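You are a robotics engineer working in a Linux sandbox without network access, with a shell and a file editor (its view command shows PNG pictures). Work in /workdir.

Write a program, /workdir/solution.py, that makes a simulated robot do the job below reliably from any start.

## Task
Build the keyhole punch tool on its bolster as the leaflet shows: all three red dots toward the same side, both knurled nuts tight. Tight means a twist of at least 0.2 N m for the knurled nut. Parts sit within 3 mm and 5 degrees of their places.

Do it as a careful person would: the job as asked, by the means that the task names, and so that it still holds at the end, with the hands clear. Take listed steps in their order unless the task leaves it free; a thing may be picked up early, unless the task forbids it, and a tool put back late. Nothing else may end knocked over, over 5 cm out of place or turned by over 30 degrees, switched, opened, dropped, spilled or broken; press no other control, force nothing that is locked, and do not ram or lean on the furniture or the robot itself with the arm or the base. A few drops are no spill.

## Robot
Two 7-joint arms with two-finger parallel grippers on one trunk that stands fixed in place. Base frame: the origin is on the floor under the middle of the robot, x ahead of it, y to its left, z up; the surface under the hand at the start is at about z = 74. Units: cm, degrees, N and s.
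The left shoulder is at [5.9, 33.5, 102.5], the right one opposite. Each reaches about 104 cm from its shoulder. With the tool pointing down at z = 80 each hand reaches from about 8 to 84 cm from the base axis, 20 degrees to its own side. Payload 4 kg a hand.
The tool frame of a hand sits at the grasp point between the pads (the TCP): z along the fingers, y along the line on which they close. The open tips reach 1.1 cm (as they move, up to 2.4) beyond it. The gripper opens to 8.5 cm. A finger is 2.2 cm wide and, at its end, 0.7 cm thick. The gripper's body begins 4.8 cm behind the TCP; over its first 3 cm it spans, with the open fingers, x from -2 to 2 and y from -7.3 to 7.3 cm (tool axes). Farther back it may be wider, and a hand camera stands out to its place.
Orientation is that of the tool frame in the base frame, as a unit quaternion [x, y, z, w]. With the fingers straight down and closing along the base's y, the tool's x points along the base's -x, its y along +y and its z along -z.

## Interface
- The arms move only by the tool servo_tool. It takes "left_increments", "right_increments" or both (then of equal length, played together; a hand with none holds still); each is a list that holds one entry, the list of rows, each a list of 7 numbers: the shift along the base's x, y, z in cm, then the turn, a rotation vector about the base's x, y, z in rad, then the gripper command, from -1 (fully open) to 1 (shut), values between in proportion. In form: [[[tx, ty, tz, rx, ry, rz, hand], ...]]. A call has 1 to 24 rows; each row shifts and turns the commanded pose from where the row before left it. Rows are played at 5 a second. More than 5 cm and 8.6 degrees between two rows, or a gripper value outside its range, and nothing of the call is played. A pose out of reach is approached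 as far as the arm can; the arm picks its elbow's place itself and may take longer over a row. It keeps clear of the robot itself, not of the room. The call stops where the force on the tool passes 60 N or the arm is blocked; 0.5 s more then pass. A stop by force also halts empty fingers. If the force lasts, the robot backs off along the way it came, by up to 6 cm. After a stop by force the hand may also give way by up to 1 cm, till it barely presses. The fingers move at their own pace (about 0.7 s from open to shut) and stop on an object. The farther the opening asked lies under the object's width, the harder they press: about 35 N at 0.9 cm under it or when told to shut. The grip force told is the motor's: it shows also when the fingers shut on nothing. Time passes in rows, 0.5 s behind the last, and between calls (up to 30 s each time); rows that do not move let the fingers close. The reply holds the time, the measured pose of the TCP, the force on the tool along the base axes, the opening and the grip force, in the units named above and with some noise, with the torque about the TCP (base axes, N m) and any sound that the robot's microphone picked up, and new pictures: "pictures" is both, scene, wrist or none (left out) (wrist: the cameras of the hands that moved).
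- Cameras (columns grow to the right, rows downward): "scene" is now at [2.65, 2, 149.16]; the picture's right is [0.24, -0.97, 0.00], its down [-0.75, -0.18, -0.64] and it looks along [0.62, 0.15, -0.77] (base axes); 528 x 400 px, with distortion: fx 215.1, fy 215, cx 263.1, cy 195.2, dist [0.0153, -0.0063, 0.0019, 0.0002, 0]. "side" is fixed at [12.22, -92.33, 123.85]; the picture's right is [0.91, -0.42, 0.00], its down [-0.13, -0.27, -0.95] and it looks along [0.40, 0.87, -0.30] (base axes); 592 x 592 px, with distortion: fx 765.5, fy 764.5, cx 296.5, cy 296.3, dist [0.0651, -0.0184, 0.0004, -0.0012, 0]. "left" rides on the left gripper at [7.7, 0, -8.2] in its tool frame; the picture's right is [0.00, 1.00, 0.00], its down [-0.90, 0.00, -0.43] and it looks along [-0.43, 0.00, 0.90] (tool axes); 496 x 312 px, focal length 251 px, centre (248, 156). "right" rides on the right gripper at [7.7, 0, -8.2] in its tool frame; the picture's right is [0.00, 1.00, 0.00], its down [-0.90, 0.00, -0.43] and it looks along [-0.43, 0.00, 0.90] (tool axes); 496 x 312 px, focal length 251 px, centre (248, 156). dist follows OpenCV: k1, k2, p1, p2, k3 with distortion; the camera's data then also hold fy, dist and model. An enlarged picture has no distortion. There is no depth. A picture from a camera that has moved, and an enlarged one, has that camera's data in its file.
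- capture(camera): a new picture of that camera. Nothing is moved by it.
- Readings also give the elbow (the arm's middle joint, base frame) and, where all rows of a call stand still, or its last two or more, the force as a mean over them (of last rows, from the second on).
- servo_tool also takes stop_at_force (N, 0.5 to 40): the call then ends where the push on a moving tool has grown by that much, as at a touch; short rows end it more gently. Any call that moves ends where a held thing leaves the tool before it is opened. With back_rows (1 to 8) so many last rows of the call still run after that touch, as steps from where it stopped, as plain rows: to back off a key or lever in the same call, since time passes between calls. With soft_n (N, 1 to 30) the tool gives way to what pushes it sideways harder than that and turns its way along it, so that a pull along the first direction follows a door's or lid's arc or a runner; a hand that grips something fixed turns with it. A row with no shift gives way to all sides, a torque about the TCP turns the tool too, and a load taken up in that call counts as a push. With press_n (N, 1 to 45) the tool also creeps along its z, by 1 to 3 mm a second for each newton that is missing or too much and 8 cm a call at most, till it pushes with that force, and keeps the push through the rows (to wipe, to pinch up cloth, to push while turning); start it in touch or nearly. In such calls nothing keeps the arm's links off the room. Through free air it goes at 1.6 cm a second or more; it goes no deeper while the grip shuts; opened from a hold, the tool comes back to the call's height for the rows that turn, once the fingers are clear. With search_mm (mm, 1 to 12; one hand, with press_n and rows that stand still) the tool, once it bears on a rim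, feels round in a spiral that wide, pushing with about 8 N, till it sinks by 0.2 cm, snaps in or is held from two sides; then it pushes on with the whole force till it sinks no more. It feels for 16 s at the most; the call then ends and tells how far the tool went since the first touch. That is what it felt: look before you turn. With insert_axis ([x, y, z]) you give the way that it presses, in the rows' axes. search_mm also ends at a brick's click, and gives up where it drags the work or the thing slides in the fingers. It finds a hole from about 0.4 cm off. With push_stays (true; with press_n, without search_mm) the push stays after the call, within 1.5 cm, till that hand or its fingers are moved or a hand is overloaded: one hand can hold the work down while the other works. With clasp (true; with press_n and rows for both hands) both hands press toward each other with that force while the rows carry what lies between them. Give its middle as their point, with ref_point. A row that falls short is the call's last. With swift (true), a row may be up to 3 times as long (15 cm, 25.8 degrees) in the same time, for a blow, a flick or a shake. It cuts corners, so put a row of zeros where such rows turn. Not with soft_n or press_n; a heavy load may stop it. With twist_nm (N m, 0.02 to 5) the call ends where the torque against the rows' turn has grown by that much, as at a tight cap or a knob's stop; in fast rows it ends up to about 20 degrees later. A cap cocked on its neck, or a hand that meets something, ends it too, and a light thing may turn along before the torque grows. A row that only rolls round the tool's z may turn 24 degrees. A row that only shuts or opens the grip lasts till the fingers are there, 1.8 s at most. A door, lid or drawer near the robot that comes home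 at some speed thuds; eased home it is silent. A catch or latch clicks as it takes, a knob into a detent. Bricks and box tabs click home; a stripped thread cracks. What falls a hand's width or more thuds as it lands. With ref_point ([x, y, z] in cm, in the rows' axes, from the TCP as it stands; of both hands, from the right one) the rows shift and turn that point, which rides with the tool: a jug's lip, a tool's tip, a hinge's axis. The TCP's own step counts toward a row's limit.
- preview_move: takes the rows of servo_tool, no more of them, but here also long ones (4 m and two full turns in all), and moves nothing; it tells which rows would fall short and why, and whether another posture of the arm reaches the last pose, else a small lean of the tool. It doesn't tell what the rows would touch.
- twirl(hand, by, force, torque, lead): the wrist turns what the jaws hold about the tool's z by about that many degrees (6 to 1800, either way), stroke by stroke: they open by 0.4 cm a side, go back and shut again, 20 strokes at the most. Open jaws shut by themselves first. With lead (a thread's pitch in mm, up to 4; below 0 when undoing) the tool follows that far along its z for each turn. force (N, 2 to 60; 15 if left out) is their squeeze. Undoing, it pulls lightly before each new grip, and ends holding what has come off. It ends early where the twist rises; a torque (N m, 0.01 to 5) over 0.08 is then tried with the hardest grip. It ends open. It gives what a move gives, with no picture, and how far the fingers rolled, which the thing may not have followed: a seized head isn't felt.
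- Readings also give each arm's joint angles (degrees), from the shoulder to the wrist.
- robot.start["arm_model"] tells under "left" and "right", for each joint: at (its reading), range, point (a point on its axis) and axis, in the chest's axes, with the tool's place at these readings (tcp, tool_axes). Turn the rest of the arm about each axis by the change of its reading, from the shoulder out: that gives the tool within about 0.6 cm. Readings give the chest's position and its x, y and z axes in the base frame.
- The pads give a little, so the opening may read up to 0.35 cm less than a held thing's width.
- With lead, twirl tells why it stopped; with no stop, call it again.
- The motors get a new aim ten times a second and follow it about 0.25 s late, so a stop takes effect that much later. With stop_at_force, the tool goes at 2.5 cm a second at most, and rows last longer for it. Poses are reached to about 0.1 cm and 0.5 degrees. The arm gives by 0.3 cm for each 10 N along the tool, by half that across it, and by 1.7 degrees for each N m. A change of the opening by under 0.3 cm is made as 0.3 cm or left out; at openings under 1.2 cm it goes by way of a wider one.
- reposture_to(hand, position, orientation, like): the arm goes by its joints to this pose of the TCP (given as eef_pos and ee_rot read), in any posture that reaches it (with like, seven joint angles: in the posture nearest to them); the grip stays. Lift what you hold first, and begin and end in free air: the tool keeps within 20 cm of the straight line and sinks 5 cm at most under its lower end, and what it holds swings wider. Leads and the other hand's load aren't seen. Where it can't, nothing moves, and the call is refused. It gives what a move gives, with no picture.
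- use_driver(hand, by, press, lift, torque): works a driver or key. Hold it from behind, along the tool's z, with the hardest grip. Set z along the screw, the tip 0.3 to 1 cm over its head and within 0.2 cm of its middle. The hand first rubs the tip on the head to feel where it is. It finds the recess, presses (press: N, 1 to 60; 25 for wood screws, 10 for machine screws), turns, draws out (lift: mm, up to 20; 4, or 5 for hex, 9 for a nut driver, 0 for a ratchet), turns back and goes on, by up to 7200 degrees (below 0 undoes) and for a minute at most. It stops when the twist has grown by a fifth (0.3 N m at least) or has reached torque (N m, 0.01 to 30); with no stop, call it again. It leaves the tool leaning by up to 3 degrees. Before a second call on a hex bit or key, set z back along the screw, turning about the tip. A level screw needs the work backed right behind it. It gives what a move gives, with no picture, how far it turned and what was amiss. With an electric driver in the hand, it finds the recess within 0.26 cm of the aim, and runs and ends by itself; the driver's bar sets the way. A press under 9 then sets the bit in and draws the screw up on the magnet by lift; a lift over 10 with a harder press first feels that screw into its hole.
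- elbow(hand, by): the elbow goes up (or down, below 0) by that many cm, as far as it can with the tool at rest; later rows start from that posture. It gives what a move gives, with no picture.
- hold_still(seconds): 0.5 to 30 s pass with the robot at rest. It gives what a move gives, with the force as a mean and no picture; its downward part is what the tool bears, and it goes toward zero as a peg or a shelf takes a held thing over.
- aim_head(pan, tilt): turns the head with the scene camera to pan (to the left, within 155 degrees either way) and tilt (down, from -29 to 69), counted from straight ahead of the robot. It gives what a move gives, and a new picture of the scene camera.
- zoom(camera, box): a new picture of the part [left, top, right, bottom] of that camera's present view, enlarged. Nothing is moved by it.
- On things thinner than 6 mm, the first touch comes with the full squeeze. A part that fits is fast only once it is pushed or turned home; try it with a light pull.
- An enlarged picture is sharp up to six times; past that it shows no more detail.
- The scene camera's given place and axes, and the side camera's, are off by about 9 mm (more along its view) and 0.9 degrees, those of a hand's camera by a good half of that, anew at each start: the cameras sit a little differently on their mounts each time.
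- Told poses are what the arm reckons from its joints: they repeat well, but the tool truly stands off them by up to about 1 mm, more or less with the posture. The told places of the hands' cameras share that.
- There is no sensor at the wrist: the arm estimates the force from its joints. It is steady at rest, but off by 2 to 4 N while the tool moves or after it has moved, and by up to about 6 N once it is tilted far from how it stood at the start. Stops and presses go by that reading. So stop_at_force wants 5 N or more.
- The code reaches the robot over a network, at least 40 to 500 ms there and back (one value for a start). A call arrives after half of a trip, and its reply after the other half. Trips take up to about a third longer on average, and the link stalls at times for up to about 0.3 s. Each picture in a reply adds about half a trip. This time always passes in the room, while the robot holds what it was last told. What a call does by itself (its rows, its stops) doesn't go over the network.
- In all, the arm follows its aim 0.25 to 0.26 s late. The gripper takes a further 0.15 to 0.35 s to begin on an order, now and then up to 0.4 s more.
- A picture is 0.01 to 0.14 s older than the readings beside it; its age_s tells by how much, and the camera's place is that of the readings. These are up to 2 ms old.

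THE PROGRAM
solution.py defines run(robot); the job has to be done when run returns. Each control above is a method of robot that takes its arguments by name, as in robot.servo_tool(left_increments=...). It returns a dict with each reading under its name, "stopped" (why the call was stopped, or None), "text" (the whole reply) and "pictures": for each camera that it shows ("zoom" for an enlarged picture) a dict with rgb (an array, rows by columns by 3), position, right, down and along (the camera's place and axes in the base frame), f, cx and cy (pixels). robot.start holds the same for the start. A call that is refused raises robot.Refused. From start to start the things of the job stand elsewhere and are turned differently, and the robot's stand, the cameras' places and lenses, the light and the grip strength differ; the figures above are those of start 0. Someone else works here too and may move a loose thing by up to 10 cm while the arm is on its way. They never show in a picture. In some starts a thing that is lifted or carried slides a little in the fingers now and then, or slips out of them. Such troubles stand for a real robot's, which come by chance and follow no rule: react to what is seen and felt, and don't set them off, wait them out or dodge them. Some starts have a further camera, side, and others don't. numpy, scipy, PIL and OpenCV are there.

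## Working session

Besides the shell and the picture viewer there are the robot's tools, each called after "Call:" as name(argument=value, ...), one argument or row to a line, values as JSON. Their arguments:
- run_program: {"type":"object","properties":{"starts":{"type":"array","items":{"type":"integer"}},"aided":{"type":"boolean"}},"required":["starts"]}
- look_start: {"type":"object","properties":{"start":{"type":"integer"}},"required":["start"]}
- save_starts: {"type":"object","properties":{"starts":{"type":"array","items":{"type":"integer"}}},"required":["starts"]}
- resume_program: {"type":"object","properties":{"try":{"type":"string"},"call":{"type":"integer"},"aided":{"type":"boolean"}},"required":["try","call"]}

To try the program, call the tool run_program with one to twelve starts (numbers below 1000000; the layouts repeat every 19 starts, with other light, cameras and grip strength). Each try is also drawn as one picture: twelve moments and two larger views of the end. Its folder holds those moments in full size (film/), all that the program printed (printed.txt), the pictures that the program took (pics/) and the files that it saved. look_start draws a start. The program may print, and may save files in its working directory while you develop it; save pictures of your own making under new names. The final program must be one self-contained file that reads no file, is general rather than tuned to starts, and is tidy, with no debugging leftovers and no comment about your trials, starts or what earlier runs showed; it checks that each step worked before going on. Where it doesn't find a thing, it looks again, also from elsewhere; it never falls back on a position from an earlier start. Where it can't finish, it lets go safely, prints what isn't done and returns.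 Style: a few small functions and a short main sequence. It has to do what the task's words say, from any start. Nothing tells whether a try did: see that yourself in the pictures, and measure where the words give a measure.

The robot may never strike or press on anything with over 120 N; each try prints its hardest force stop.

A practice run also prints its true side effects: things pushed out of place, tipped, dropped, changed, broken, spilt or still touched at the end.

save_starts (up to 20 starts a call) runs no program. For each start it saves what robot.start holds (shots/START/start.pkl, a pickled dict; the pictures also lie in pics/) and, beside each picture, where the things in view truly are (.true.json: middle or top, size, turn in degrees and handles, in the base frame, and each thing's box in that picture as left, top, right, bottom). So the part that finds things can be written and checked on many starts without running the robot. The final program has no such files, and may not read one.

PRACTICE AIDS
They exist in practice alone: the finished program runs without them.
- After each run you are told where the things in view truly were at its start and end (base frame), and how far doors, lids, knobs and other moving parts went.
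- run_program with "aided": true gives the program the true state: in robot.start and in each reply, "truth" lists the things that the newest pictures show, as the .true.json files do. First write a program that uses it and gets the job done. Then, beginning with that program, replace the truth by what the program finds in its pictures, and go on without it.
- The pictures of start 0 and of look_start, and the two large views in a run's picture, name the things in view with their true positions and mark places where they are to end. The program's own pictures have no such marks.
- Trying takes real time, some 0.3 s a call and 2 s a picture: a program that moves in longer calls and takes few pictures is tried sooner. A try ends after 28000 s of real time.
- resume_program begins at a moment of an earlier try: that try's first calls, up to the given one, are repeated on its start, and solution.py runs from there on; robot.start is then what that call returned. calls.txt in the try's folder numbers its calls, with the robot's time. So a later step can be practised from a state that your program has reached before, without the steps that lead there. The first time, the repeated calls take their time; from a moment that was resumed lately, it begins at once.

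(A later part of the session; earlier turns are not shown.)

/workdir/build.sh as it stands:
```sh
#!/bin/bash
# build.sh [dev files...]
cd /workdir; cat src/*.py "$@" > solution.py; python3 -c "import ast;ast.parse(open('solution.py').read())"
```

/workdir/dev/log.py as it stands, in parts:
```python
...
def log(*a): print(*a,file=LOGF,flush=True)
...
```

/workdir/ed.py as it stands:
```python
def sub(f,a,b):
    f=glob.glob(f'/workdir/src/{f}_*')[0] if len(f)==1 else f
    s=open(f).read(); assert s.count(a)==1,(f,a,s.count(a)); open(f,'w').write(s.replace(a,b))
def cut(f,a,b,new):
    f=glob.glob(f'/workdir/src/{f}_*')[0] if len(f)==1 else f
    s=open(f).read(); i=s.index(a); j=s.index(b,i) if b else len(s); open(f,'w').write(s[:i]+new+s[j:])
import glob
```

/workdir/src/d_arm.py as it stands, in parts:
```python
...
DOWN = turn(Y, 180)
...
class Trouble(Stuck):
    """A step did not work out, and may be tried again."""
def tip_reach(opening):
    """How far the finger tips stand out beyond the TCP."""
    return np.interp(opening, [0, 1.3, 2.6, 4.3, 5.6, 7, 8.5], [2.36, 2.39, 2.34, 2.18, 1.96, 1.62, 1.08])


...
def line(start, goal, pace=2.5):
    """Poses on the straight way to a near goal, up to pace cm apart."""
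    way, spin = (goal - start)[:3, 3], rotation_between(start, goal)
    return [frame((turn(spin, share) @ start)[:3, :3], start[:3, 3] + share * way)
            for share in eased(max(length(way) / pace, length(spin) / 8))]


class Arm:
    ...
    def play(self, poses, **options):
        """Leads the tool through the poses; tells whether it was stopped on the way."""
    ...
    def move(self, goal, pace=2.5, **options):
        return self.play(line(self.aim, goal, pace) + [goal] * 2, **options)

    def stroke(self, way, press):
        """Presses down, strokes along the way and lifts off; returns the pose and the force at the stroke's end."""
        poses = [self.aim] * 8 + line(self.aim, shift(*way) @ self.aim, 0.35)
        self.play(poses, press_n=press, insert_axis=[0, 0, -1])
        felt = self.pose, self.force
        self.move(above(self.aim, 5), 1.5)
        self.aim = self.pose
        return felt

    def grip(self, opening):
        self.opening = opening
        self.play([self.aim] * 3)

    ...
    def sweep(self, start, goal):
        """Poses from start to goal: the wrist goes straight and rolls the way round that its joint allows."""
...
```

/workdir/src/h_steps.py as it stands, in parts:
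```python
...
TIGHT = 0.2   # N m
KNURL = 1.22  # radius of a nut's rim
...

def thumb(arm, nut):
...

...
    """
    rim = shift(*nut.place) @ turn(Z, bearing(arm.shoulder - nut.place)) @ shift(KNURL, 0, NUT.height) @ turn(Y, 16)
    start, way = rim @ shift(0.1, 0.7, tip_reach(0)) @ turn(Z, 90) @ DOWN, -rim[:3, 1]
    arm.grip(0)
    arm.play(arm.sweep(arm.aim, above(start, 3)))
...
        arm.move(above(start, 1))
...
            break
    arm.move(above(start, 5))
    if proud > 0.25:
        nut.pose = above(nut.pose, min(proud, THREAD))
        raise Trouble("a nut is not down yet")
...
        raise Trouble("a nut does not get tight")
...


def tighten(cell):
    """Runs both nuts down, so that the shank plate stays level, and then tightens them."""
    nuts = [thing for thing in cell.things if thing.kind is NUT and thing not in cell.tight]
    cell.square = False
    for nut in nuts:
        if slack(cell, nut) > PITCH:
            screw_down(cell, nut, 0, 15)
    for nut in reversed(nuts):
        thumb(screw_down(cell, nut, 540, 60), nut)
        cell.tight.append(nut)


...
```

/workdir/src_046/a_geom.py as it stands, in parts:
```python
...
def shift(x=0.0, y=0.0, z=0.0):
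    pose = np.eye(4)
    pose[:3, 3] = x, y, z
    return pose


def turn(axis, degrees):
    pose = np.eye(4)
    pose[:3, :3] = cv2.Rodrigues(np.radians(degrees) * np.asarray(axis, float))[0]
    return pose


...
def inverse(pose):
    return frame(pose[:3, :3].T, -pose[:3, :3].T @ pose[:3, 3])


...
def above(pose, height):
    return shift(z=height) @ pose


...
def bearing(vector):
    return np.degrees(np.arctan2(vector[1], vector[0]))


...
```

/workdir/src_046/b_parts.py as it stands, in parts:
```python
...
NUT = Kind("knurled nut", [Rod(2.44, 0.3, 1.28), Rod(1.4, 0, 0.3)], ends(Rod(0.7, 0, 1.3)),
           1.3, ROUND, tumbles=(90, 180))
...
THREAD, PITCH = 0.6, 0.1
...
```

Call:
resume_program(
  try="042_start61",
  call=336,
)

```text
start 61: the program ran to its end; ended at 1287 s after 49 calls; force stops 0; side effects: none; picture: runs/045_start61/film.png
truly, at the start (base frame, cm): keyhole die middle [54.9, -20.6, 77.9], turned -97.0 degrees; keyhole punch middle [83.8, -14.2, 76.5], turned -116.0 degrees; stripper plate middle [47.0, 33.0, 74.4], turned 121.0 degrees; punch plate middle [61.8, 32.7, 75.9], turned 105.0 degrees; shank plate middle [75.9, 44.7, 75.9], turned -97.0 degrees; guide pillar middle [70.5, -10.8, 79.0], turned -97.0 degrees; round die middle [56.2, -9.1, 77.9], turned -97.0 degrees; stock guide middle [73.6, 28.6, 74.5], turned 144.0 degrees; die spring middle [63.4, -9.9, 78.3], turned -97.0 degrees; round punch middle [42.8, -2.4, 76.5], turned -18.0 degrees; guide pillar middle [69.9, -16.5, 79.0], turned -97.0 degrees; round die middle [55.6, -14.8, 77.9], turned -97.0 degrees; stock guide middle [70.5, 9.2, 74.5], turned -45.0 degrees; die spring middle [62.7, -15.7, 78.3], turned -97.0 degrees;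 round punch middle [38.7, -12.7, 76.5], turned 119.0 degrees; knurled nut middle [54.2, -26.4, 77.4], turned -97.0 degrees
truly, at the end (base frame, cm): keyhole die middle [58.0, 9.6, 76.5], turned -90.0 degrees; keyhole punch middle [58.2, 9.7, 80.9], turned -91.0 degrees; stripper plate middle [58.1, 9.6, 78.3], turned 90.0 degrees; punch plate middle [58.2, 9.7, 83.6], turned 90.0 degrees; shank plate middle [58.2, 9.7, 85.3], turned 90.0 degrees; guide pillar middle [58.1, 17.8, 79.1], turned -79.0 degrees; round die middle [58.0, 12.7, 76.5], turned -158.0 degrees; stock guide middle [58.0, 14.7, 77.3], turned 90.0 degrees; die spring middle [58.1, 17.8, 80.2], turned -75.0 degrees; round punch middle [58.2, 12.9, 80.9], turned -45.0 degrees; guide pillar middle [58.1, 1.4, 79.1], turned -79.0 degrees; round die middle [58.0, 6.3, 76.5], turned -30.0 degrees; stock guide middle [58.0, 4.3, 77.3], turned -90.0 degrees; die spring middle [58.1, 1.5, 80.2], turned -91.0 degrees; round punch middle [58.2, 6.5, 80.9], turned 103.0 degrees; knurled nut middle [58.2, 4.5, 84.8], turned -76.0 degrees
A nut is tight, at about 0.26 N m.
```

```bash
cd /workdir; grep -h "^X\|^nut" runs/044_start64/log.txt runs/045_start61/log.txt | sed 's/  */ /g' | cut -c1-150
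```

```text
X left [63.11 4.49 84.2 ]
nut stroke left 40 [-12.3 -8.1 36.2] [1.85 0.37 0.12] 0.16 False
nut stroke left 42 [-3.4 2.7 4. ] [0.61 0.37 0.03] -0.01 True
nut stroke left 37 [-12.2 -7.4 35.1] [1.96 0.34 0.14] 0.15 False
nut stroke left 39 [-13.4 -7.7 36.5] [1.87 0.38 0.11] 0.16 False
nut stroke left 41 [-20.1 -21.5 40.4] [0.32 0.47 0.04] 0.34 False
nut stroke left 43 [-1.4 3.1 3. ] [0.65 0.4 0.06] -0.03 True
nut stroke left 38 [-13.2 -7.9 38.5] [1.8 0.39 0.13] 0.16 False
nut stroke left 40 [-19.2 -20.1 39.2] [0.36 0.49 0.05] 0.32 False
X free t0.05 r0.00 z5.09 Ft0.7 Fr-0.4 Fz-0.8 
X 0.01 t-0.02 r-0.13 z-0.13 Ft-0.0 Fr13.7 Fz41.5 
X 1.5 t0.25 r-0.44 z0.03 Ft12.8 Fr10.9 Fz42.3 
X 2 t0.33 r-0.45 z0.02 Ft16.8 Fr9.7 Fz41.8 
X 2.5 t0.52 r-0.48 z0.04 Ft21.4 Fr10.0 Fz43.1 
X 3 t0.39 r-0.47 z0.05 Ft25.5 Fr9.7 Fz41.6 
X free t3.06 r-0.03 z1.88 Ft0.6 Fr-1.3 Fz0.9 
X left [57.97 14.76 84.2 ]
nut stroke left 40 [-19.3 -11. 41.1] [1.34 0.09 0.07] 0.21 False
nut stroke left 42 [-13. -15.6 40.8] [1.37 0.44 0.1 ] 0.23 False
nut stroke left 44 [-15.8 -16.8 43.3] [1.26 0.42 0.1 ] 0.26 False
nut stroke left 45 [-16. -12.4 43.3] [1.31 0.42 0.12] 0.21 False
nut stroke left 45 [-15.7 -16.1 43.7] [1.23 0.46 0.05] 0.25 False
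nut stroke left 45 [-15.3 -16.8 45.1] [1.14 0.45 0.07] 0.26 False
nut stroke left 45 [-15.3 -13.8 43.2] [1.37 0.25 0.08] 0.22 False
nut stroke left 45 [-15.1 -14.6 43.2] [1.33 0.4 0.1 ] 0.23 False
nut stroke left 45 [-14.8 -15.6 44.4] [1.1 0.44 0.08] 0.24 False
nut stroke left 45 [-18.7 -22.5 45.6] [0.74 0.44 0.08] 0.34 False
X free t0.03 r-0.02 z5.00 Ft-1.1 Fr0.7 Fz-1.2 
X 0.01 t0.05 r0.03 z-0.09 Ft-0.6 Fr17.4 Fz41.0 
X 1.5 t0.08 r-0.06 z-0.06 Ft16.0 Fr15.2 Fz41.8 
X 2 t0.14 r-0.06 z-0.06 Ft19.1 Fr13.4 Fz41.5 
X 2.5 t1.03 r-0.38 z0.01 Ft15.4 Fr10.6 Fz40.4 
X 3 t1.13 r-0.08 z-0.03 Ft22.4 Fr15.6 Fz42.6 
X free t3.02 r0.05 z2.34 Ft-1.8 Fr-2.1 Fz-0.6 
```

```bash
cd /workdir
python3 - <<'EOF'
from ed import *
cut('d','    def stroke(self, way, press):','    def grip(self, opening):','''    def stroke(self, way, press):
        """Presses down, strokes along the way and lifts off; returns the pose and the force at the stroke's end."""
        poses = [self.aim] * 8 + line(self.aim, shift(*way) @ self.aim, 0.35)
        self.play(poses, press_n=press, insert_axis=[0, 0, -1])
        felt = self.pose, self.force
        self.move(above(self.aim, 5), 1.5)
        self.aim = self.pose
        return felt

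''')
cut('h','def thumb(arm, nut):','def tighten(cell):','''def thumb(arm, nut):
    """Turns the nut on like a thumb: the shut finger tips press on its rim and stroke along it, ever harder.

    That twists more than a grip can. The force against a stroke tells the twist; two strokes have to reach it.
    """
    rim = shift(*nut.place) @ turn(Z, bearing(arm.shoulder - nut.place)) @ shift(KNURL, 0, NUT.height) @ turn(Y, 16)
    start, way = rim @ shift(0.1, 0.7, tip_reach(0)) @ turn(Z, 90) @ DOWN, -rim[:3, 1]
    arm.grip(0)
    arm.play(arm.sweep(arm.aim, above(start, 3)))
    felt = [(0, 0)]
    for reach in (2.1, 2.4, 2.7, 3) * 3:
        arm.move(above(start, 1))
        pose, force = arm.stroke(reach * way, 43)
        felt.append((-force @ way * KNURL / 100, (pose - start)[:3, 3] @ rim[:3, 2]))
        log('nut stroke', arm.side, reach, force, (inverse(start) @ pose)[:3, 3], np.array(felt[-1]))  # DEV
        twist, proud = sorted(felt)[-2]
        if twist > 1.5 * TIGHT:
            break
    arm.move(above(start, 5))
    if proud > 0.25:
        nut.pose = above(nut.pose, min(proud, THREAD))
        raise Trouble("a nut is not down yet")
    if twist < TIGHT:
        raise Trouble("a nut does not get tight")
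    print(f"A nut is tight, at about {twist:.2f} N m.")


''')
EOF
./build.sh dev/log.py; rm -rf src_046; cp -r src src_046
```

```text
(no output)
```

Call:
run_program(
  starts=[68,69,70,71,72,73,74,75,76,83],
)

```text
start 68: the program ran to its end; ended at 1630 s after 511 calls; force stops 0; side effects: none; picture: runs/046_start68/film.png
truly, at the start (base frame, cm): keyhole die middle [56.2, -32.8, 77.9], turned -88.0 degrees; keyhole punch middle [81.4, 2.6, 76.5], turned 154.0 degrees; stripper plate middle [43.4, 14.9, 74.4], turned -142.0 degrees; punch plate middle [74.2, 27.7, 75.9], turned -116.0 degrees; shank plate middle [60.8, 21.3, 75.9], turned -67.0 degrees; guide pillar middle [70.2, -20.7, 79.0], turned -88.0 degrees; round die middle [55.8, -21.2, 77.9], turned -88.0 degrees; stock guide middle [80.7, -17.4, 74.5], turned 146.0 degrees; die spring middle [63.0, -20.9, 78.3], turned -88.0 degrees; round punch middle [46.3, -24.9, 76.5], turned 93.0 degrees; guide pillar middle [70.4, -26.5, 79.0], turned -88.0 degrees; round die middle [56.0, -27.0, 77.9], turned -88.0 degrees; stock guide middle [73.6, -2.6, 74.5], turned -23.0 degrees; die spring middle [63.2, -26.7, 78.3], turned -88.0 degrees; round punch middle [82.2, -2.5, 76.5], turned 10.0 degrees; knurled nut middle [56.4, -38.6, 77.4], turned -88.0 degrees
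truly, at the end (base frame, cm): keyhole die middle [63.0, -0.5, 76.5], turned -90.0 degrees; keyhole punch middle [63.0, -0.4, 80.9], turned -90.0 degrees; stripper plate middle [63.1, -0.4, 78.3], turned -90.0 degrees; punch plate middle [63.0, -0.4, 83.6], turned 90.0 degrees; shank plate middle [63.0, -0.5, 85.3], turned -90.0 degrees; guide pillar middle [63.0, 7.8, 79.1], turned -79.0 degrees; round die middle [63.0, 2.7, 76.5], turned -14.0 degrees; stock guide middle [63.0, -5.7, 77.3], turned 90.0 degrees; die spring middle [63.1, 7.8, 80.2], turned -75.0 degrees; round punch middle [63.0, -3.7, 80.9], turned 153.0 degrees; guide pillar middle [63.0, -8.6, 79.1], turned -56.0 degrees; round die middle [63.0, -3.7, 76.5], turned 0.0 degrees; stock guide middle [63.0, 4.7, 77.3], turned -90.0 degrees; die spring middle [63.1, -8.6, 80.2], turned -59.0 degrees; round punch middle [63.0, 2.8, 80.9], turned 69.0 degrees; knurled nut middle [63.0, -5.6, 84.8], turned -83.0 degrees
Trying again, as the stock guide slipped out of the fingers.
A nut is tight, at about 0.24 N m.
A nut is tight, at about 0.27 N m.

start 69: the program ran to its end; ended at 1379 s after 398 calls; force stops 0; side effects: none; picture: runs/046_start69/film.png
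truly, at the start (base frame, cm): keyhole die middle [54.3, -25.2, 77.9], turned -90.0 degrees; keyhole punch middle [44.0, -24.4, 76.5], turned 30.0 degrees; stripper plate middle [38.4, 27.0, 74.4], turned -141.0 degrees; punch plate middle [57.4, 28.3, 75.9], turned -104.0 degrees; shank plate middle [70.2, 23.7, 75.9], turned -60.0 degrees; guide pillar middle [68.7, -13.6, 79.0], turned -90.0 degrees; round die middle [54.3, -13.6, 77.9], turned -90.0 degrees; stock guide middle [76.5, -9.9, 74.5], turned 155.0 degrees; die spring middle [61.5, -13.6, 78.3], turned -90.0 degrees; round punch middle [74.5, -16.8, 76.5], turned -48.0 degrees; guide pillar middle [68.7, -19.4, 79.0], turned -90.0 degrees; round die middle [54.3, -19.4, 77.9], turned -90.0 degrees; stock guide middle [76.1, 5.9, 74.5], turned 115.0 degrees; die spring middle [61.5, -19.4, 78.3], turned -90.0 degrees; round punch middle [41.6, -4.0, 76.5], turned -151.0 degrees; knurled nut middle [54.3, -31.0, 77.4], turned -90.0 degrees
truly, at the end (base frame, cm): keyhole die middle [58.0, 4.5, 76.5], turned -90.0 degrees; keyhole punch middle [58.0, 4.5, 80.9], turned -90.0 degrees; stripper plate middle [58.0, 4.6, 78.3], turned 90.0 degrees; punch plate middle [58.0, 4.5, 83.6], turned 90.0 degrees; shank plate middle [58.0, 4.6, 85.3], turned -90.0 degrees; guide pillar middle [58.0, 12.8, 79.1], turned -56.0 degrees; round die middle [58.0, 7.7, 76.5], turned -15.0 degrees; stock guide middle [58.0, -0.6, 77.3], turned 90.0 degrees; die spring middle [58.0, 12.8, 80.2], turned -60.0 degrees; round punch middle [58.0, 1.3, 80.9], turned 28.0 degrees; guide pillar middle [58.0, -3.6, 79.1], turned -79.0 degrees; round die middle [58.0, 1.3, 76.5], turned -15.0 degrees; stock guide middle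 [58.0, 9.7, 77.3], turned 90.0 degrees; die spring middle [58.0, -3.6, 80.2], turned -75.0 degrees; round punch middle [57.9, 7.7, 80.9], turned 179.0 degrees; knurled nut middle [58.0, -0.7, 84.8], turned -76.0 degrees
A nut is tight, at about 0.31 N m.
A nut is tight, at about 0.33 N m.

start 70: the program ran to its end; ended at 1394 s after 454 calls; force stops 0; side effects: none; picture: runs/046_start70/film.png
truly, at the start (base frame, cm): keyhole die middle [59.3, -35.2, 77.9], turned -90.0 degrees; keyhole punch middle [63.1, -46.0, 76.5], turned -83.0 degrees; stripper plate middle [38.7, 11.3, 74.4], turned -125.0 degrees; punch plate middle [67.2, 32.1, 75.9], turned -102.0 degrees; shank plate middle [74.0, 5.2, 75.9], turned 94.0 degrees; guide pillar middle [73.7, -23.6, 79.0], turned -90.0 degrees; round die middle [59.3, -23.6, 77.9], turned -90.0 degrees; stock guide middle [53.3, -7.7, 74.5], turned 7.0 degrees; die spring middle [66.5, -23.6, 78.3], turned -90.0 degrees; round punch middle [88.6, -43.0, 76.5], turned 45.0 degrees; guide pillar middle [73.7, -29.4, 79.0], turned -90.0 degrees; round die middle [59.3, -29.4, 77.9], turned -90.0 degrees; stock guide middle [78.0, -12.4, 74.5], turned -138.0 degrees; die spring middle [66.5, -29.4, 78.3], turned -90.0 degrees; round punch middle [51.3, -18.8, 76.5], turned 91.0 degrees; knurled nut middle [59.3, -41.0, 77.4], turned -90.0 degrees
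truly, at the end (base frame, cm): keyhole die middle [63.0, -5.5, 76.5], turned -90.0 degrees; keyhole punch middle [63.0, -5.4, 80.9], turned -90.0 degrees; stripper plate middle [63.0, -5.4, 78.3], turned -90.0 degrees; punch plate middle [63.0, -5.4, 83.6], turned 90.0 degrees; shank plate middle [63.0, -5.4, 85.3], turned 90.0 degrees; guide pillar middle [63.0, 2.8, 79.1], turned -79.0 degrees; round die middle [63.0, -2.3, 76.5], turned -15.0 degrees; stock guide middle [63.0, -0.2, 77.3], turned 90.0 degrees; die spring middle [63.0, 2.8, 80.2], turned -75.0 degrees; round punch middle [63.0, -8.7, 80.9], turned 135.0 degrees; guide pillar middle [63.0, -13.6, 79.1], turned -79.0 degrees; round die middle [63.0, -8.7, 76.5], turned 0.0 degrees; stock guide middle [63.0, -10.6, 77.3], turned -90.0 degrees; die spring middle [63.1, -13.6, 80.2], turned -75.0 degrees; round punch middle [63.0, -2.3, 80.9], turned 152.0 degrees; knurled nut middle [63.0, -10.6, 84.8], turned -58.0 degrees
Trying again, as the stripper plate is not where it was seen.
A nut is tight, at about 0.24 N m.
A nut is tight, at about 0.28 N m.

start 71: the program ran to its end; ended at 1338 s after 425 calls; force stops 0; side effects: none; picture: runs/046_start71/film.png
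truly, at the start (base frame, cm): keyhole die middle [57.1, -36.2, 77.9], turned -90.0 degrees; keyhole punch middle [46.3, -31.7, 76.5], turned 81.0 degrees; stripper plate middle [65.1, 25.4, 74.4], turned -166.0 degrees; punch plate middle [38.8, 4.0, 75.9], turned -90.0 degrees; shank plate middle [75.9, 10.2, 75.9], turned -85.0 degrees; guide pillar middle [71.5, -24.6, 79.0], turned -90.0 degrees; round die middle [57.1, -24.6, 77.9], turned -90.0 degrees; stock guide middle [45.9, -3.5, 74.5], turned 161.0 degrees; die spring middle [64.3, -24.6, 78.3], turned -90.0 degrees; round punch middle [39.6, -23.3, 76.5], turned 144.0 degrees; guide pillar middle [71.5, -30.4, 79.0], turned -90.0 degrees; round die middle [57.1, -30.4, 77.9], turned -90.0 degrees; stock guide middle [57.2, 13.7, 74.5], turned 65.0 degrees; die spring middle [64.3, -30.4, 78.3], turned -90.0 degrees; round punch middle [48.3, -11.4, 76.5], turned 47.0 degrees; knurled nut middle [57.1, -42.0, 77.4], turned -90.0 degrees
truly, at the end (base frame, cm): keyhole die middle [58.0, -5.5, 76.5], turned -90.0 degrees; keyhole punch middle [58.0, -5.4, 80.9], turned -90.0 degrees; stripper plate middle [58.0, -5.4, 78.3], turned 90.0 degrees; punch plate middle [58.0, -5.5, 83.6], turned -90.0 degrees; shank plate middle [58.1, -5.5, 85.3], turned -90.0 degrees; guide pillar middle [58.0, 2.8, 79.1], turned -79.0 degrees; round die middle [58.0, -2.3, 76.5], turned -15.0 degrees; stock guide middle [58.0, -10.6, 77.3], turned -90.0 degrees; die spring middle [58.1, 2.8, 80.2], turned -76.0 degrees; round punch middle [58.0, -8.7, 80.9], turned -156.0 degrees; guide pillar middle [58.0, -13.6, 79.1], turned -79.0 degrees; round die middle [58.0, -8.7, 76.5], turned -1.0 degrees; stock guide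 middle [58.0, -0.2, 77.3], turned 90.0 degrees; die spring middle [58.0, -13.5, 80.2], turned -77.0 degrees; round punch middle [58.0, -2.3, 80.9], turned 17.0 degrees; knurled nut middle [58.0, -10.7, 84.8], turned -84.0 degrees
A nut is tight, at about 0.30 N m.
A nut is tight, at about 0.29 N m.

start 72: the program ran to its end; ended at 1340 s after 417 calls; force stops 1, the hardest at 60 N; side effects: none; picture: runs/046_start72/film.png
truly, at the start (base frame, cm): keyhole die middle [48.1, -27.0, 77.9], turned -86.0 degrees; keyhole punch middle [69.7, -10.9, 76.5], turned 63.0 degrees; stripper plate middle [35.6, 24.2, 74.4], turned -130.0 degrees; punch plate middle [60.3, 36.0, 75.9], turned 54.0 degrees; shank plate middle [73.9, 17.3, 75.9], turned -69.0 degrees; guide pillar middle [61.5, -14.3, 79.0], turned -86.0 degrees; round die middle [47.2, -15.4, 77.9], turned -86.0 degrees; stock guide middle [45.0, 5.3, 74.5], turned 55.0 degrees; die spring middle [54.3, -14.9, 78.3], turned -86.0 degrees; round punch middle [42.4, -6.2, 76.5], turned 125.0 degrees; guide pillar middle [62.0, -20.1, 79.0], turned -86.0 degrees; round die middle [47.6, -21.2, 77.9], turned -86.0 degrees; stock guide middle [72.7, -1.5, 74.5], turned -167.0 degrees; die spring middle [54.8, -20.6, 78.3], turned -86.0 degrees; round punch middle [74.3, -10.6, 76.5], turned -115.0 degrees; knurled nut middle [48.5, -32.8, 77.4], turned -86.0 degrees
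truly, at the end (base frame, cm): keyhole die middle [58.0, 4.5, 76.5], turned -90.0 degrees; keyhole punch middle [58.0, 4.6, 80.9], turned -90.0 degrees; stripper plate middle [58.0, 4.6, 78.3], turned -90.0 degrees; punch plate middle [58.0, 4.6, 83.6], turned -90.0 degrees; shank plate middle [58.1, 4.6, 85.3], turned -90.0 degrees; guide pillar middle [58.0, 12.8, 79.1], turned -56.0 degrees; round die middle [58.0, 7.7, 76.5], turned -120.0 degrees; stock guide middle [58.0, 9.7, 77.3], turned 90.0 degrees; die spring middle [58.0, 12.8, 80.2], turned -61.0 degrees; round punch middle [58.0, 7.8, 80.9], turned 96.0 degrees; guide pillar middle [58.0, -3.6, 79.1], turned -79.0 degrees; round die middle [58.0, 1.3, 76.5], turned -15.0 degrees; stock guide middle [58.0, -0.7, 77.3], turned -90.0 degrees; die spring middle [58.1, -3.6, 80.2], turned -76.0 degrees; round punch middle [58.0, 1.4, 80.9], turned -39.0 degrees; knurled nut middle [58.1, -0.6, 84.8], turned -106.0 degrees
A nut is tight, at about 0.28 N m.
A nut is tight, at about 0.33 N m.

start 73: the program ran to its end; ended at 1558 s after 438 calls; force stops 3, the hardest at 60 N; side effects: none; picture: runs/046_start73/film.png
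truly, at the start (base frame, cm): keyhole die middle [50.7, -19.0, 77.9], turned -93.0 degrees; keyhole punch middle [73.6, -19.6, 76.5], turned -123.0 degrees; stripper plate middle [49.2, 37.4, 74.4], turned -106.0 degrees; punch plate middle [72.1, 42.5, 75.9], turned -20.0 degrees; shank plate middle [70.7, 21.1, 75.9], turned 80.0 degrees; guide pillar middle [65.7, -8.1, 79.0], turned -93.0 degrees; round die middle [51.3, -7.4, 77.9], turned -93.0 degrees; stock guide middle [43.8, 19.1, 74.5], turned 77.0 degrees; die spring middle [58.5, -7.8, 78.3], turned -93.0 degrees; round punch middle [43.4, -3.4, 76.5], turned 59.0 degrees; guide pillar middle [65.4, -13.9, 79.0], turned -93.0 degrees; round die middle [51.0, -13.2, 77.9], turned -93.0 degrees; stock guide middle [46.6, 10.5, 74.5], turned -33.0 degrees; die spring middle [58.2, -13.6, 78.3], turned -93.0 degrees; round punch middle [48.6, -34.6, 76.5], turned 98.0 degrees; knurled nut middle [50.4, -24.8, 77.4], turned -93.0 degrees
truly, at the end (base frame, cm): keyhole die middle [58.0, 9.5, 76.5], turned -90.0 degrees; keyhole punch middle [58.1, 9.5, 80.9], turned -91.0 degrees; stripper plate middle [58.1, 9.5, 78.3], turned 90.0 degrees; punch plate middle [58.0, 9.6, 83.6], turned -90.0 degrees; shank plate middle [58.0, 9.5, 85.3], turned 90.0 degrees; guide pillar middle [58.1, 17.7, 79.1], turned -79.0 degrees; round die middle [58.0, 12.7, 76.5], turned -135.0 degrees; stock guide middle [58.0, 14.8, 77.3], turned 90.0 degrees; die spring middle [58.1, 17.8, 80.2], turned -73.0 degrees; round punch middle [58.0, 12.8, 80.9], turned 30.0 degrees; guide pillar middle [58.1, 1.3, 79.1], turned -79.0 degrees; round die middle [58.0, 6.3, 76.5], turned -30.0 degrees; stock guide middle [58.0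, 4.3, 77.3], turned -90.0 degrees; die spring middle [58.1, 1.4, 80.2], turned -89.0 degrees; round punch middle [58.0, 6.4, 80.9], turned 172.0 degrees; knurled nut middle [58.0, 4.4, 84.8], turned -132.0 degrees
Trying again, as the fingers met something beside the stripper plate.
A nut is tight, at about 0.32 N m.
A nut is tight, at about 0.31 N m.

start 74: the program ran to its end; ended at 1914 s after 537 calls; force stops 0; side effects: none; picture: runs/046_start74/film.png
truly, at the start (base frame, cm): keyhole die middle [60.1, -25.3, 77.9], turned -86.0 degrees; keyhole punch middle [34.3, -26.7, 76.5], turned -15.0 degrees; stripper plate middle [47.0, 41.6, 74.4], turned -94.0 degrees; punch plate middle [59.4, 32.9, 75.9], turned -94.0 degrees; shank plate middle [70.8, 26.0, 75.9], turned -75.0 degrees; guide pillar middle [73.7, -12.8, 79.0], turned -86.0 degrees; round die middle [59.4, -13.7, 77.9], turned -86.0 degrees; stock guide middle [45.6, 18.6, 74.5], turned 166.0 degrees; die spring middle [66.5, -13.3, 78.3], turned -86.0 degrees; round punch middle [40.3, -20.9, 76.5], turned -170.0 degrees; guide pillar middle [74.1, -18.6, 79.0], turned -86.0 degrees; round die middle [59.7, -19.5, 77.9], turned -86.0 degrees; stock guide middle [73.6, 2.5, 74.5], turned 90.0 degrees; die spring middle [66.9, -19.1, 78.3], turned -86.0 degrees; round punch middle [58.2, -3.9, 76.9], turned -152.0 degrees; knurled nut middle [60.4, -31.1, 77.4], turned -86.0 degrees
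truly, at the end (base frame, cm): keyhole die middle [58.0, 4.5, 76.5], turned -90.0 degrees; keyhole punch middle [58.0, 4.5, 80.9], turned -89.0 degrees; stripper plate middle [58.1, 4.6, 78.3], turned 90.0 degrees; punch plate middle [58.0, 4.5, 83.6], turned 90.0 degrees; shank plate middle [58.0, 4.5, 85.3], turned -90.0 degrees; guide pillar middle [58.0, 12.7, 79.1], turned -56.0 degrees; round die middle [58.0, 7.7, 76.5], turned -14.0 degrees; stock guide middle [58.0, 9.7, 77.3], turned 90.0 degrees; die spring middle [58.1, 12.8, 80.2], turned -60.0 degrees; round punch middle [57.9, 7.7, 80.9], turned 175.0 degrees; guide pillar middle [58.0, -3.7, 79.1], turned -79.0 degrees; round die middle [58.0, 1.3, 76.5], turned -15.0 degrees; stock guide middle [58.0, -0.7, 77.3], turned 90.0 degrees; die spring middle [58.1, -3.6, 80.2], turned -75.0 degrees; round punch middle [58.0, 1.3, 80.9], turned -106.0 degrees; knurled nut middle [58.0, -0.7, 84.8], turned -89.0 degrees
Trying again, as the punch plate slipped out of the fingers.
Trying again, as the keyhole punch slipped out of the fingers.
A nut is tight, at about 0.32 N m.
A nut is tight, at about 0.30 N m.

start 75: the program ran to its end; ended at 1335 s after 423 calls; force stops 0; side effects: none; picture: runs/046_start75/film.png
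truly, at the start (base frame, cm): keyhole die middle [52.0, -25.3, 77.9], turned -89.0 degrees; keyhole punch middle [46.9, -30.2, 76.5], turned 59.0 degrees; stripper plate middle [39.0, 5.9, 74.4], turned -81.0 degrees; punch plate middle [41.3, 27.0, 75.9], turned -1.0 degrees; shank plate middle [68.0, 42.6, 75.9], turned 38.0 degrees; guide pillar middle [66.2, -13.4, 79.0], turned -89.0 degrees; round die middle [51.8, -13.7, 77.9], turned -89.0 degrees; stock guide middle [75.5, -6.0, 74.5], turned 87.0 degrees; die spring middle [59.0, -13.5, 78.3], turned -89.0 degrees; round punch middle [77.7, -2.0, 76.5], turned 53.0 degrees; guide pillar middle [66.3, -19.2, 79.0], turned -89.0 degrees; round die middle [51.9, -19.5, 77.9], turned -89.0 degrees; stock guide middle [70.4, 1.8, 74.5], turned -36.0 degrees; die spring middle [59.1, -19.3, 78.3], turned -89.0 degrees; round punch middle [73.9, -9.8, 76.5], turned -59.0 degrees; knurled nut middle [52.1, -31.1, 77.4], turned -89.0 degrees
truly, at the end (base frame, cm): keyhole die middle [58.0, 4.5, 76.5], turned -90.0 degrees; keyhole punch middle [58.0, 4.6, 80.9], turned -90.0 degrees; stripper plate middle [58.0, 4.6, 78.3], turned -90.0 degrees; punch plate middle [58.0, 4.6, 83.6], turned -90.0 degrees; shank plate middle [58.0, 4.6, 85.3], turned 90.0 degrees; guide pillar middle [58.0, 12.8, 79.1], turned -56.0 degrees; round die middle [58.0, 7.7, 76.5], turned -135.0 degrees; stock guide middle [58.0, -0.7, 77.3], turned 90.0 degrees; die spring middle [58.0, 12.8, 80.2], turned -75.0 degrees; round punch middle [57.9, 7.8, 80.9], turned 99.0 degrees; guide pillar middle [58.0, -3.6, 79.1], turned -78.0 degrees; round die middle [58.0, 1.3, 76.5], turned -15.0 degrees; stock guide middle [58.0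, 9.7, 77.3], turned -90.0 degrees; die spring middle [58.1, -3.6, 80.2], turned -74.0 degrees; round punch middle [58.0, 1.4, 80.9], turned 16.0 degrees; knurled nut middle [58.0, -0.6, 84.8], turned -93.0 degrees
A nut is tight, at about 0.33 N m.
A nut is tight, at about 0.29 N m.

start 76: the program ran to its end; ended at 1623 s after 496 calls; force stops 0; side effects: none; picture: runs/046_start76/film.png
truly, at the start (base frame, cm): keyhole die middle [58.3, -13.9, 77.9], turned -91.0 degrees; keyhole punch middle [61.1, 14.3, 76.5], turned -141.0 degrees; stripper plate middle [63.6, 43.4, 74.4], turned -82.0 degrees; punch plate middle [75.8, 41.9, 75.9], turned -86.0 degrees; shank plate middle [81.4, 22.4, 75.9], turned -113.0 degrees; guide pillar middle [72.9, -2.6, 79.0], turned -91.0 degrees; round die middle [58.5, -2.3, 77.9], turned -91.0 degrees; stock guide middle [51.4, 37.0, 74.5], turned 137.0 degrees; die spring middle [65.7, -2.4, 78.3], turned -91.0 degrees; round punch middle [79.7, -16.1, 76.5], turned -83.0 degrees; guide pillar middle [72.8, -8.4, 79.0], turned -91.0 degrees; round die middle [58.4, -8.1, 77.9], turned -91.0 degrees; stock guide middle [51.1, 14.4, 74.5], turned 11.0 degrees; die spring middle [65.6, -8.2, 78.3], turned -91.0 degrees; round punch middle [85.5, 11.2, 76.5], turned -31.0 degrees; knurled nut middle [58.2, -19.7, 77.4], turned -91.0 degrees
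truly, at the end (base frame, cm): keyhole die middle [68.0, 14.5, 76.5], turned -90.0 degrees; keyhole punch middle [68.1, 14.6, 80.9], turned -89.0 degrees; stripper plate middle [68.1, 14.6, 78.3], turned 90.0 degrees; punch plate middle [68.1, 14.6, 83.6], turned 90.0 degrees; shank plate middle [68.1, 14.7, 85.3], turned -90.0 degrees; guide pillar middle [68.0, 22.8, 79.1], turned -79.0 degrees; round die middle [68.0, 17.7, 76.5], turned -151.0 degrees; stock guide middle [68.0, 19.7, 77.3], turned 90.0 degrees; die spring middle [68.1, 22.8, 80.2], turned -74.0 degrees; round punch middle [68.0, 17.8, 80.9], turned -23.0 degrees; guide pillar middle [68.1, 6.4, 79.1], turned -79.0 degrees; round die middle [68.0, 11.3, 76.5], turned -151.0 degrees; stock guide middle [68.0, 9.3, 77.3], turned -90.0 degrees; die spring middle [68.1, 6.5, 80.2], turned -90.0 degrees; round punch middle [68.1, 11.4, 80.9], turned -103.0 degrees; knurled nut middle [68.1, 9.4, 84.8], turned -110.0 degrees
Trying again, as the round punch slipped out of the fingers.
A nut is tight, at about 0.28 N m.
A nut is tight, at about 0.30 N m.

start 83: the program ran to its end; ended at 1626 s after 454 calls; force stops 0; side effects: none; picture: runs/046_start83/film.png
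truly, at the start (base frame, cm): keyhole die middle [50.8, -21.9, 77.9], turned -90.0 degrees; keyhole punch middle [79.4, -1.7, 76.5], turned 80.0 degrees; stripper plate middle [51.7, 12.1, 74.4], turned 88.0 degrees; punch plate middle [45.5, 37.6, 75.9], turned 12.0 degrees; shank plate middle [63.9, 34.9, 75.9], turned -64.0 degrees; guide pillar middle [65.3, -10.4, 79.0], turned -90.0 degrees; round die middle [50.9, -10.3, 77.9], turned -90.0 degrees; stock guide middle [73.9, 3.6, 74.5], turned -175.0 degrees; die spring middle [58.1, -10.3, 78.3], turned -90.0 degrees; round punch middle [83.5, -32.4, 76.5], turned 137.0 degrees; guide pillar middle [65.2, -16.2, 79.0], turned -90.0 degrees; round die middle [50.8, -16.1, 77.9], turned -90.0 degrees; stock guide middle [44.9, -1.8, 74.5], turned 74.0 degrees; die spring middle [58.0, -16.1, 78.3], turned -90.0 degrees; round punch middle [79.8, -5.6, 76.5], turned 180.0 degrees; knurled nut middle [50.7, -27.7, 77.4], turned -90.0 degrees
truly, at the end (base frame, cm): keyhole die middle [63.0, 9.5, 76.5], turned -90.0 degrees; keyhole punch middle [63.0, 9.6, 80.9], turned -90.0 degrees; stripper plate middle [63.1, 9.6, 78.3], turned 90.0 degrees; punch plate middle [63.0, 9.6, 83.6], turned -90.0 degrees; shank plate middle [63.0, 9.6, 85.3], turned -90.0 degrees; guide pillar middle [63.0, 17.8, 79.1], turned -79.0 degrees; round die middle [63.0, 12.7, 76.5], turned -135.0 degrees; stock guide middle [63.0, 14.7, 77.3], turned 90.0 degrees; die spring middle [63.1, 17.8, 80.2], turned -59.0 degrees; round punch middle [63.0, 6.4, 80.9], turned -133.0 degrees; guide pillar middle [63.0, 1.4, 79.1], turned -79.0 degrees; round die middle [63.0, 6.3, 76.5], turned -135.0 degrees; stock guide middle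 [63.0, 4.3, 77.3], turned 90.0 degrees; die spring middle [63.1, 1.4, 80.2], turned -74.0 degrees; round punch middle [63.0, 12.8, 80.9], turned -120.0 degrees; knurled nut middle [63.0, 4.4, 84.8], turned -106.0 degrees
Trying again, as the keyhole die slipped out of the fingers.
A nut is tight, at about 0.30 N m.
A nut is tight, at about 0.35 N m.
```

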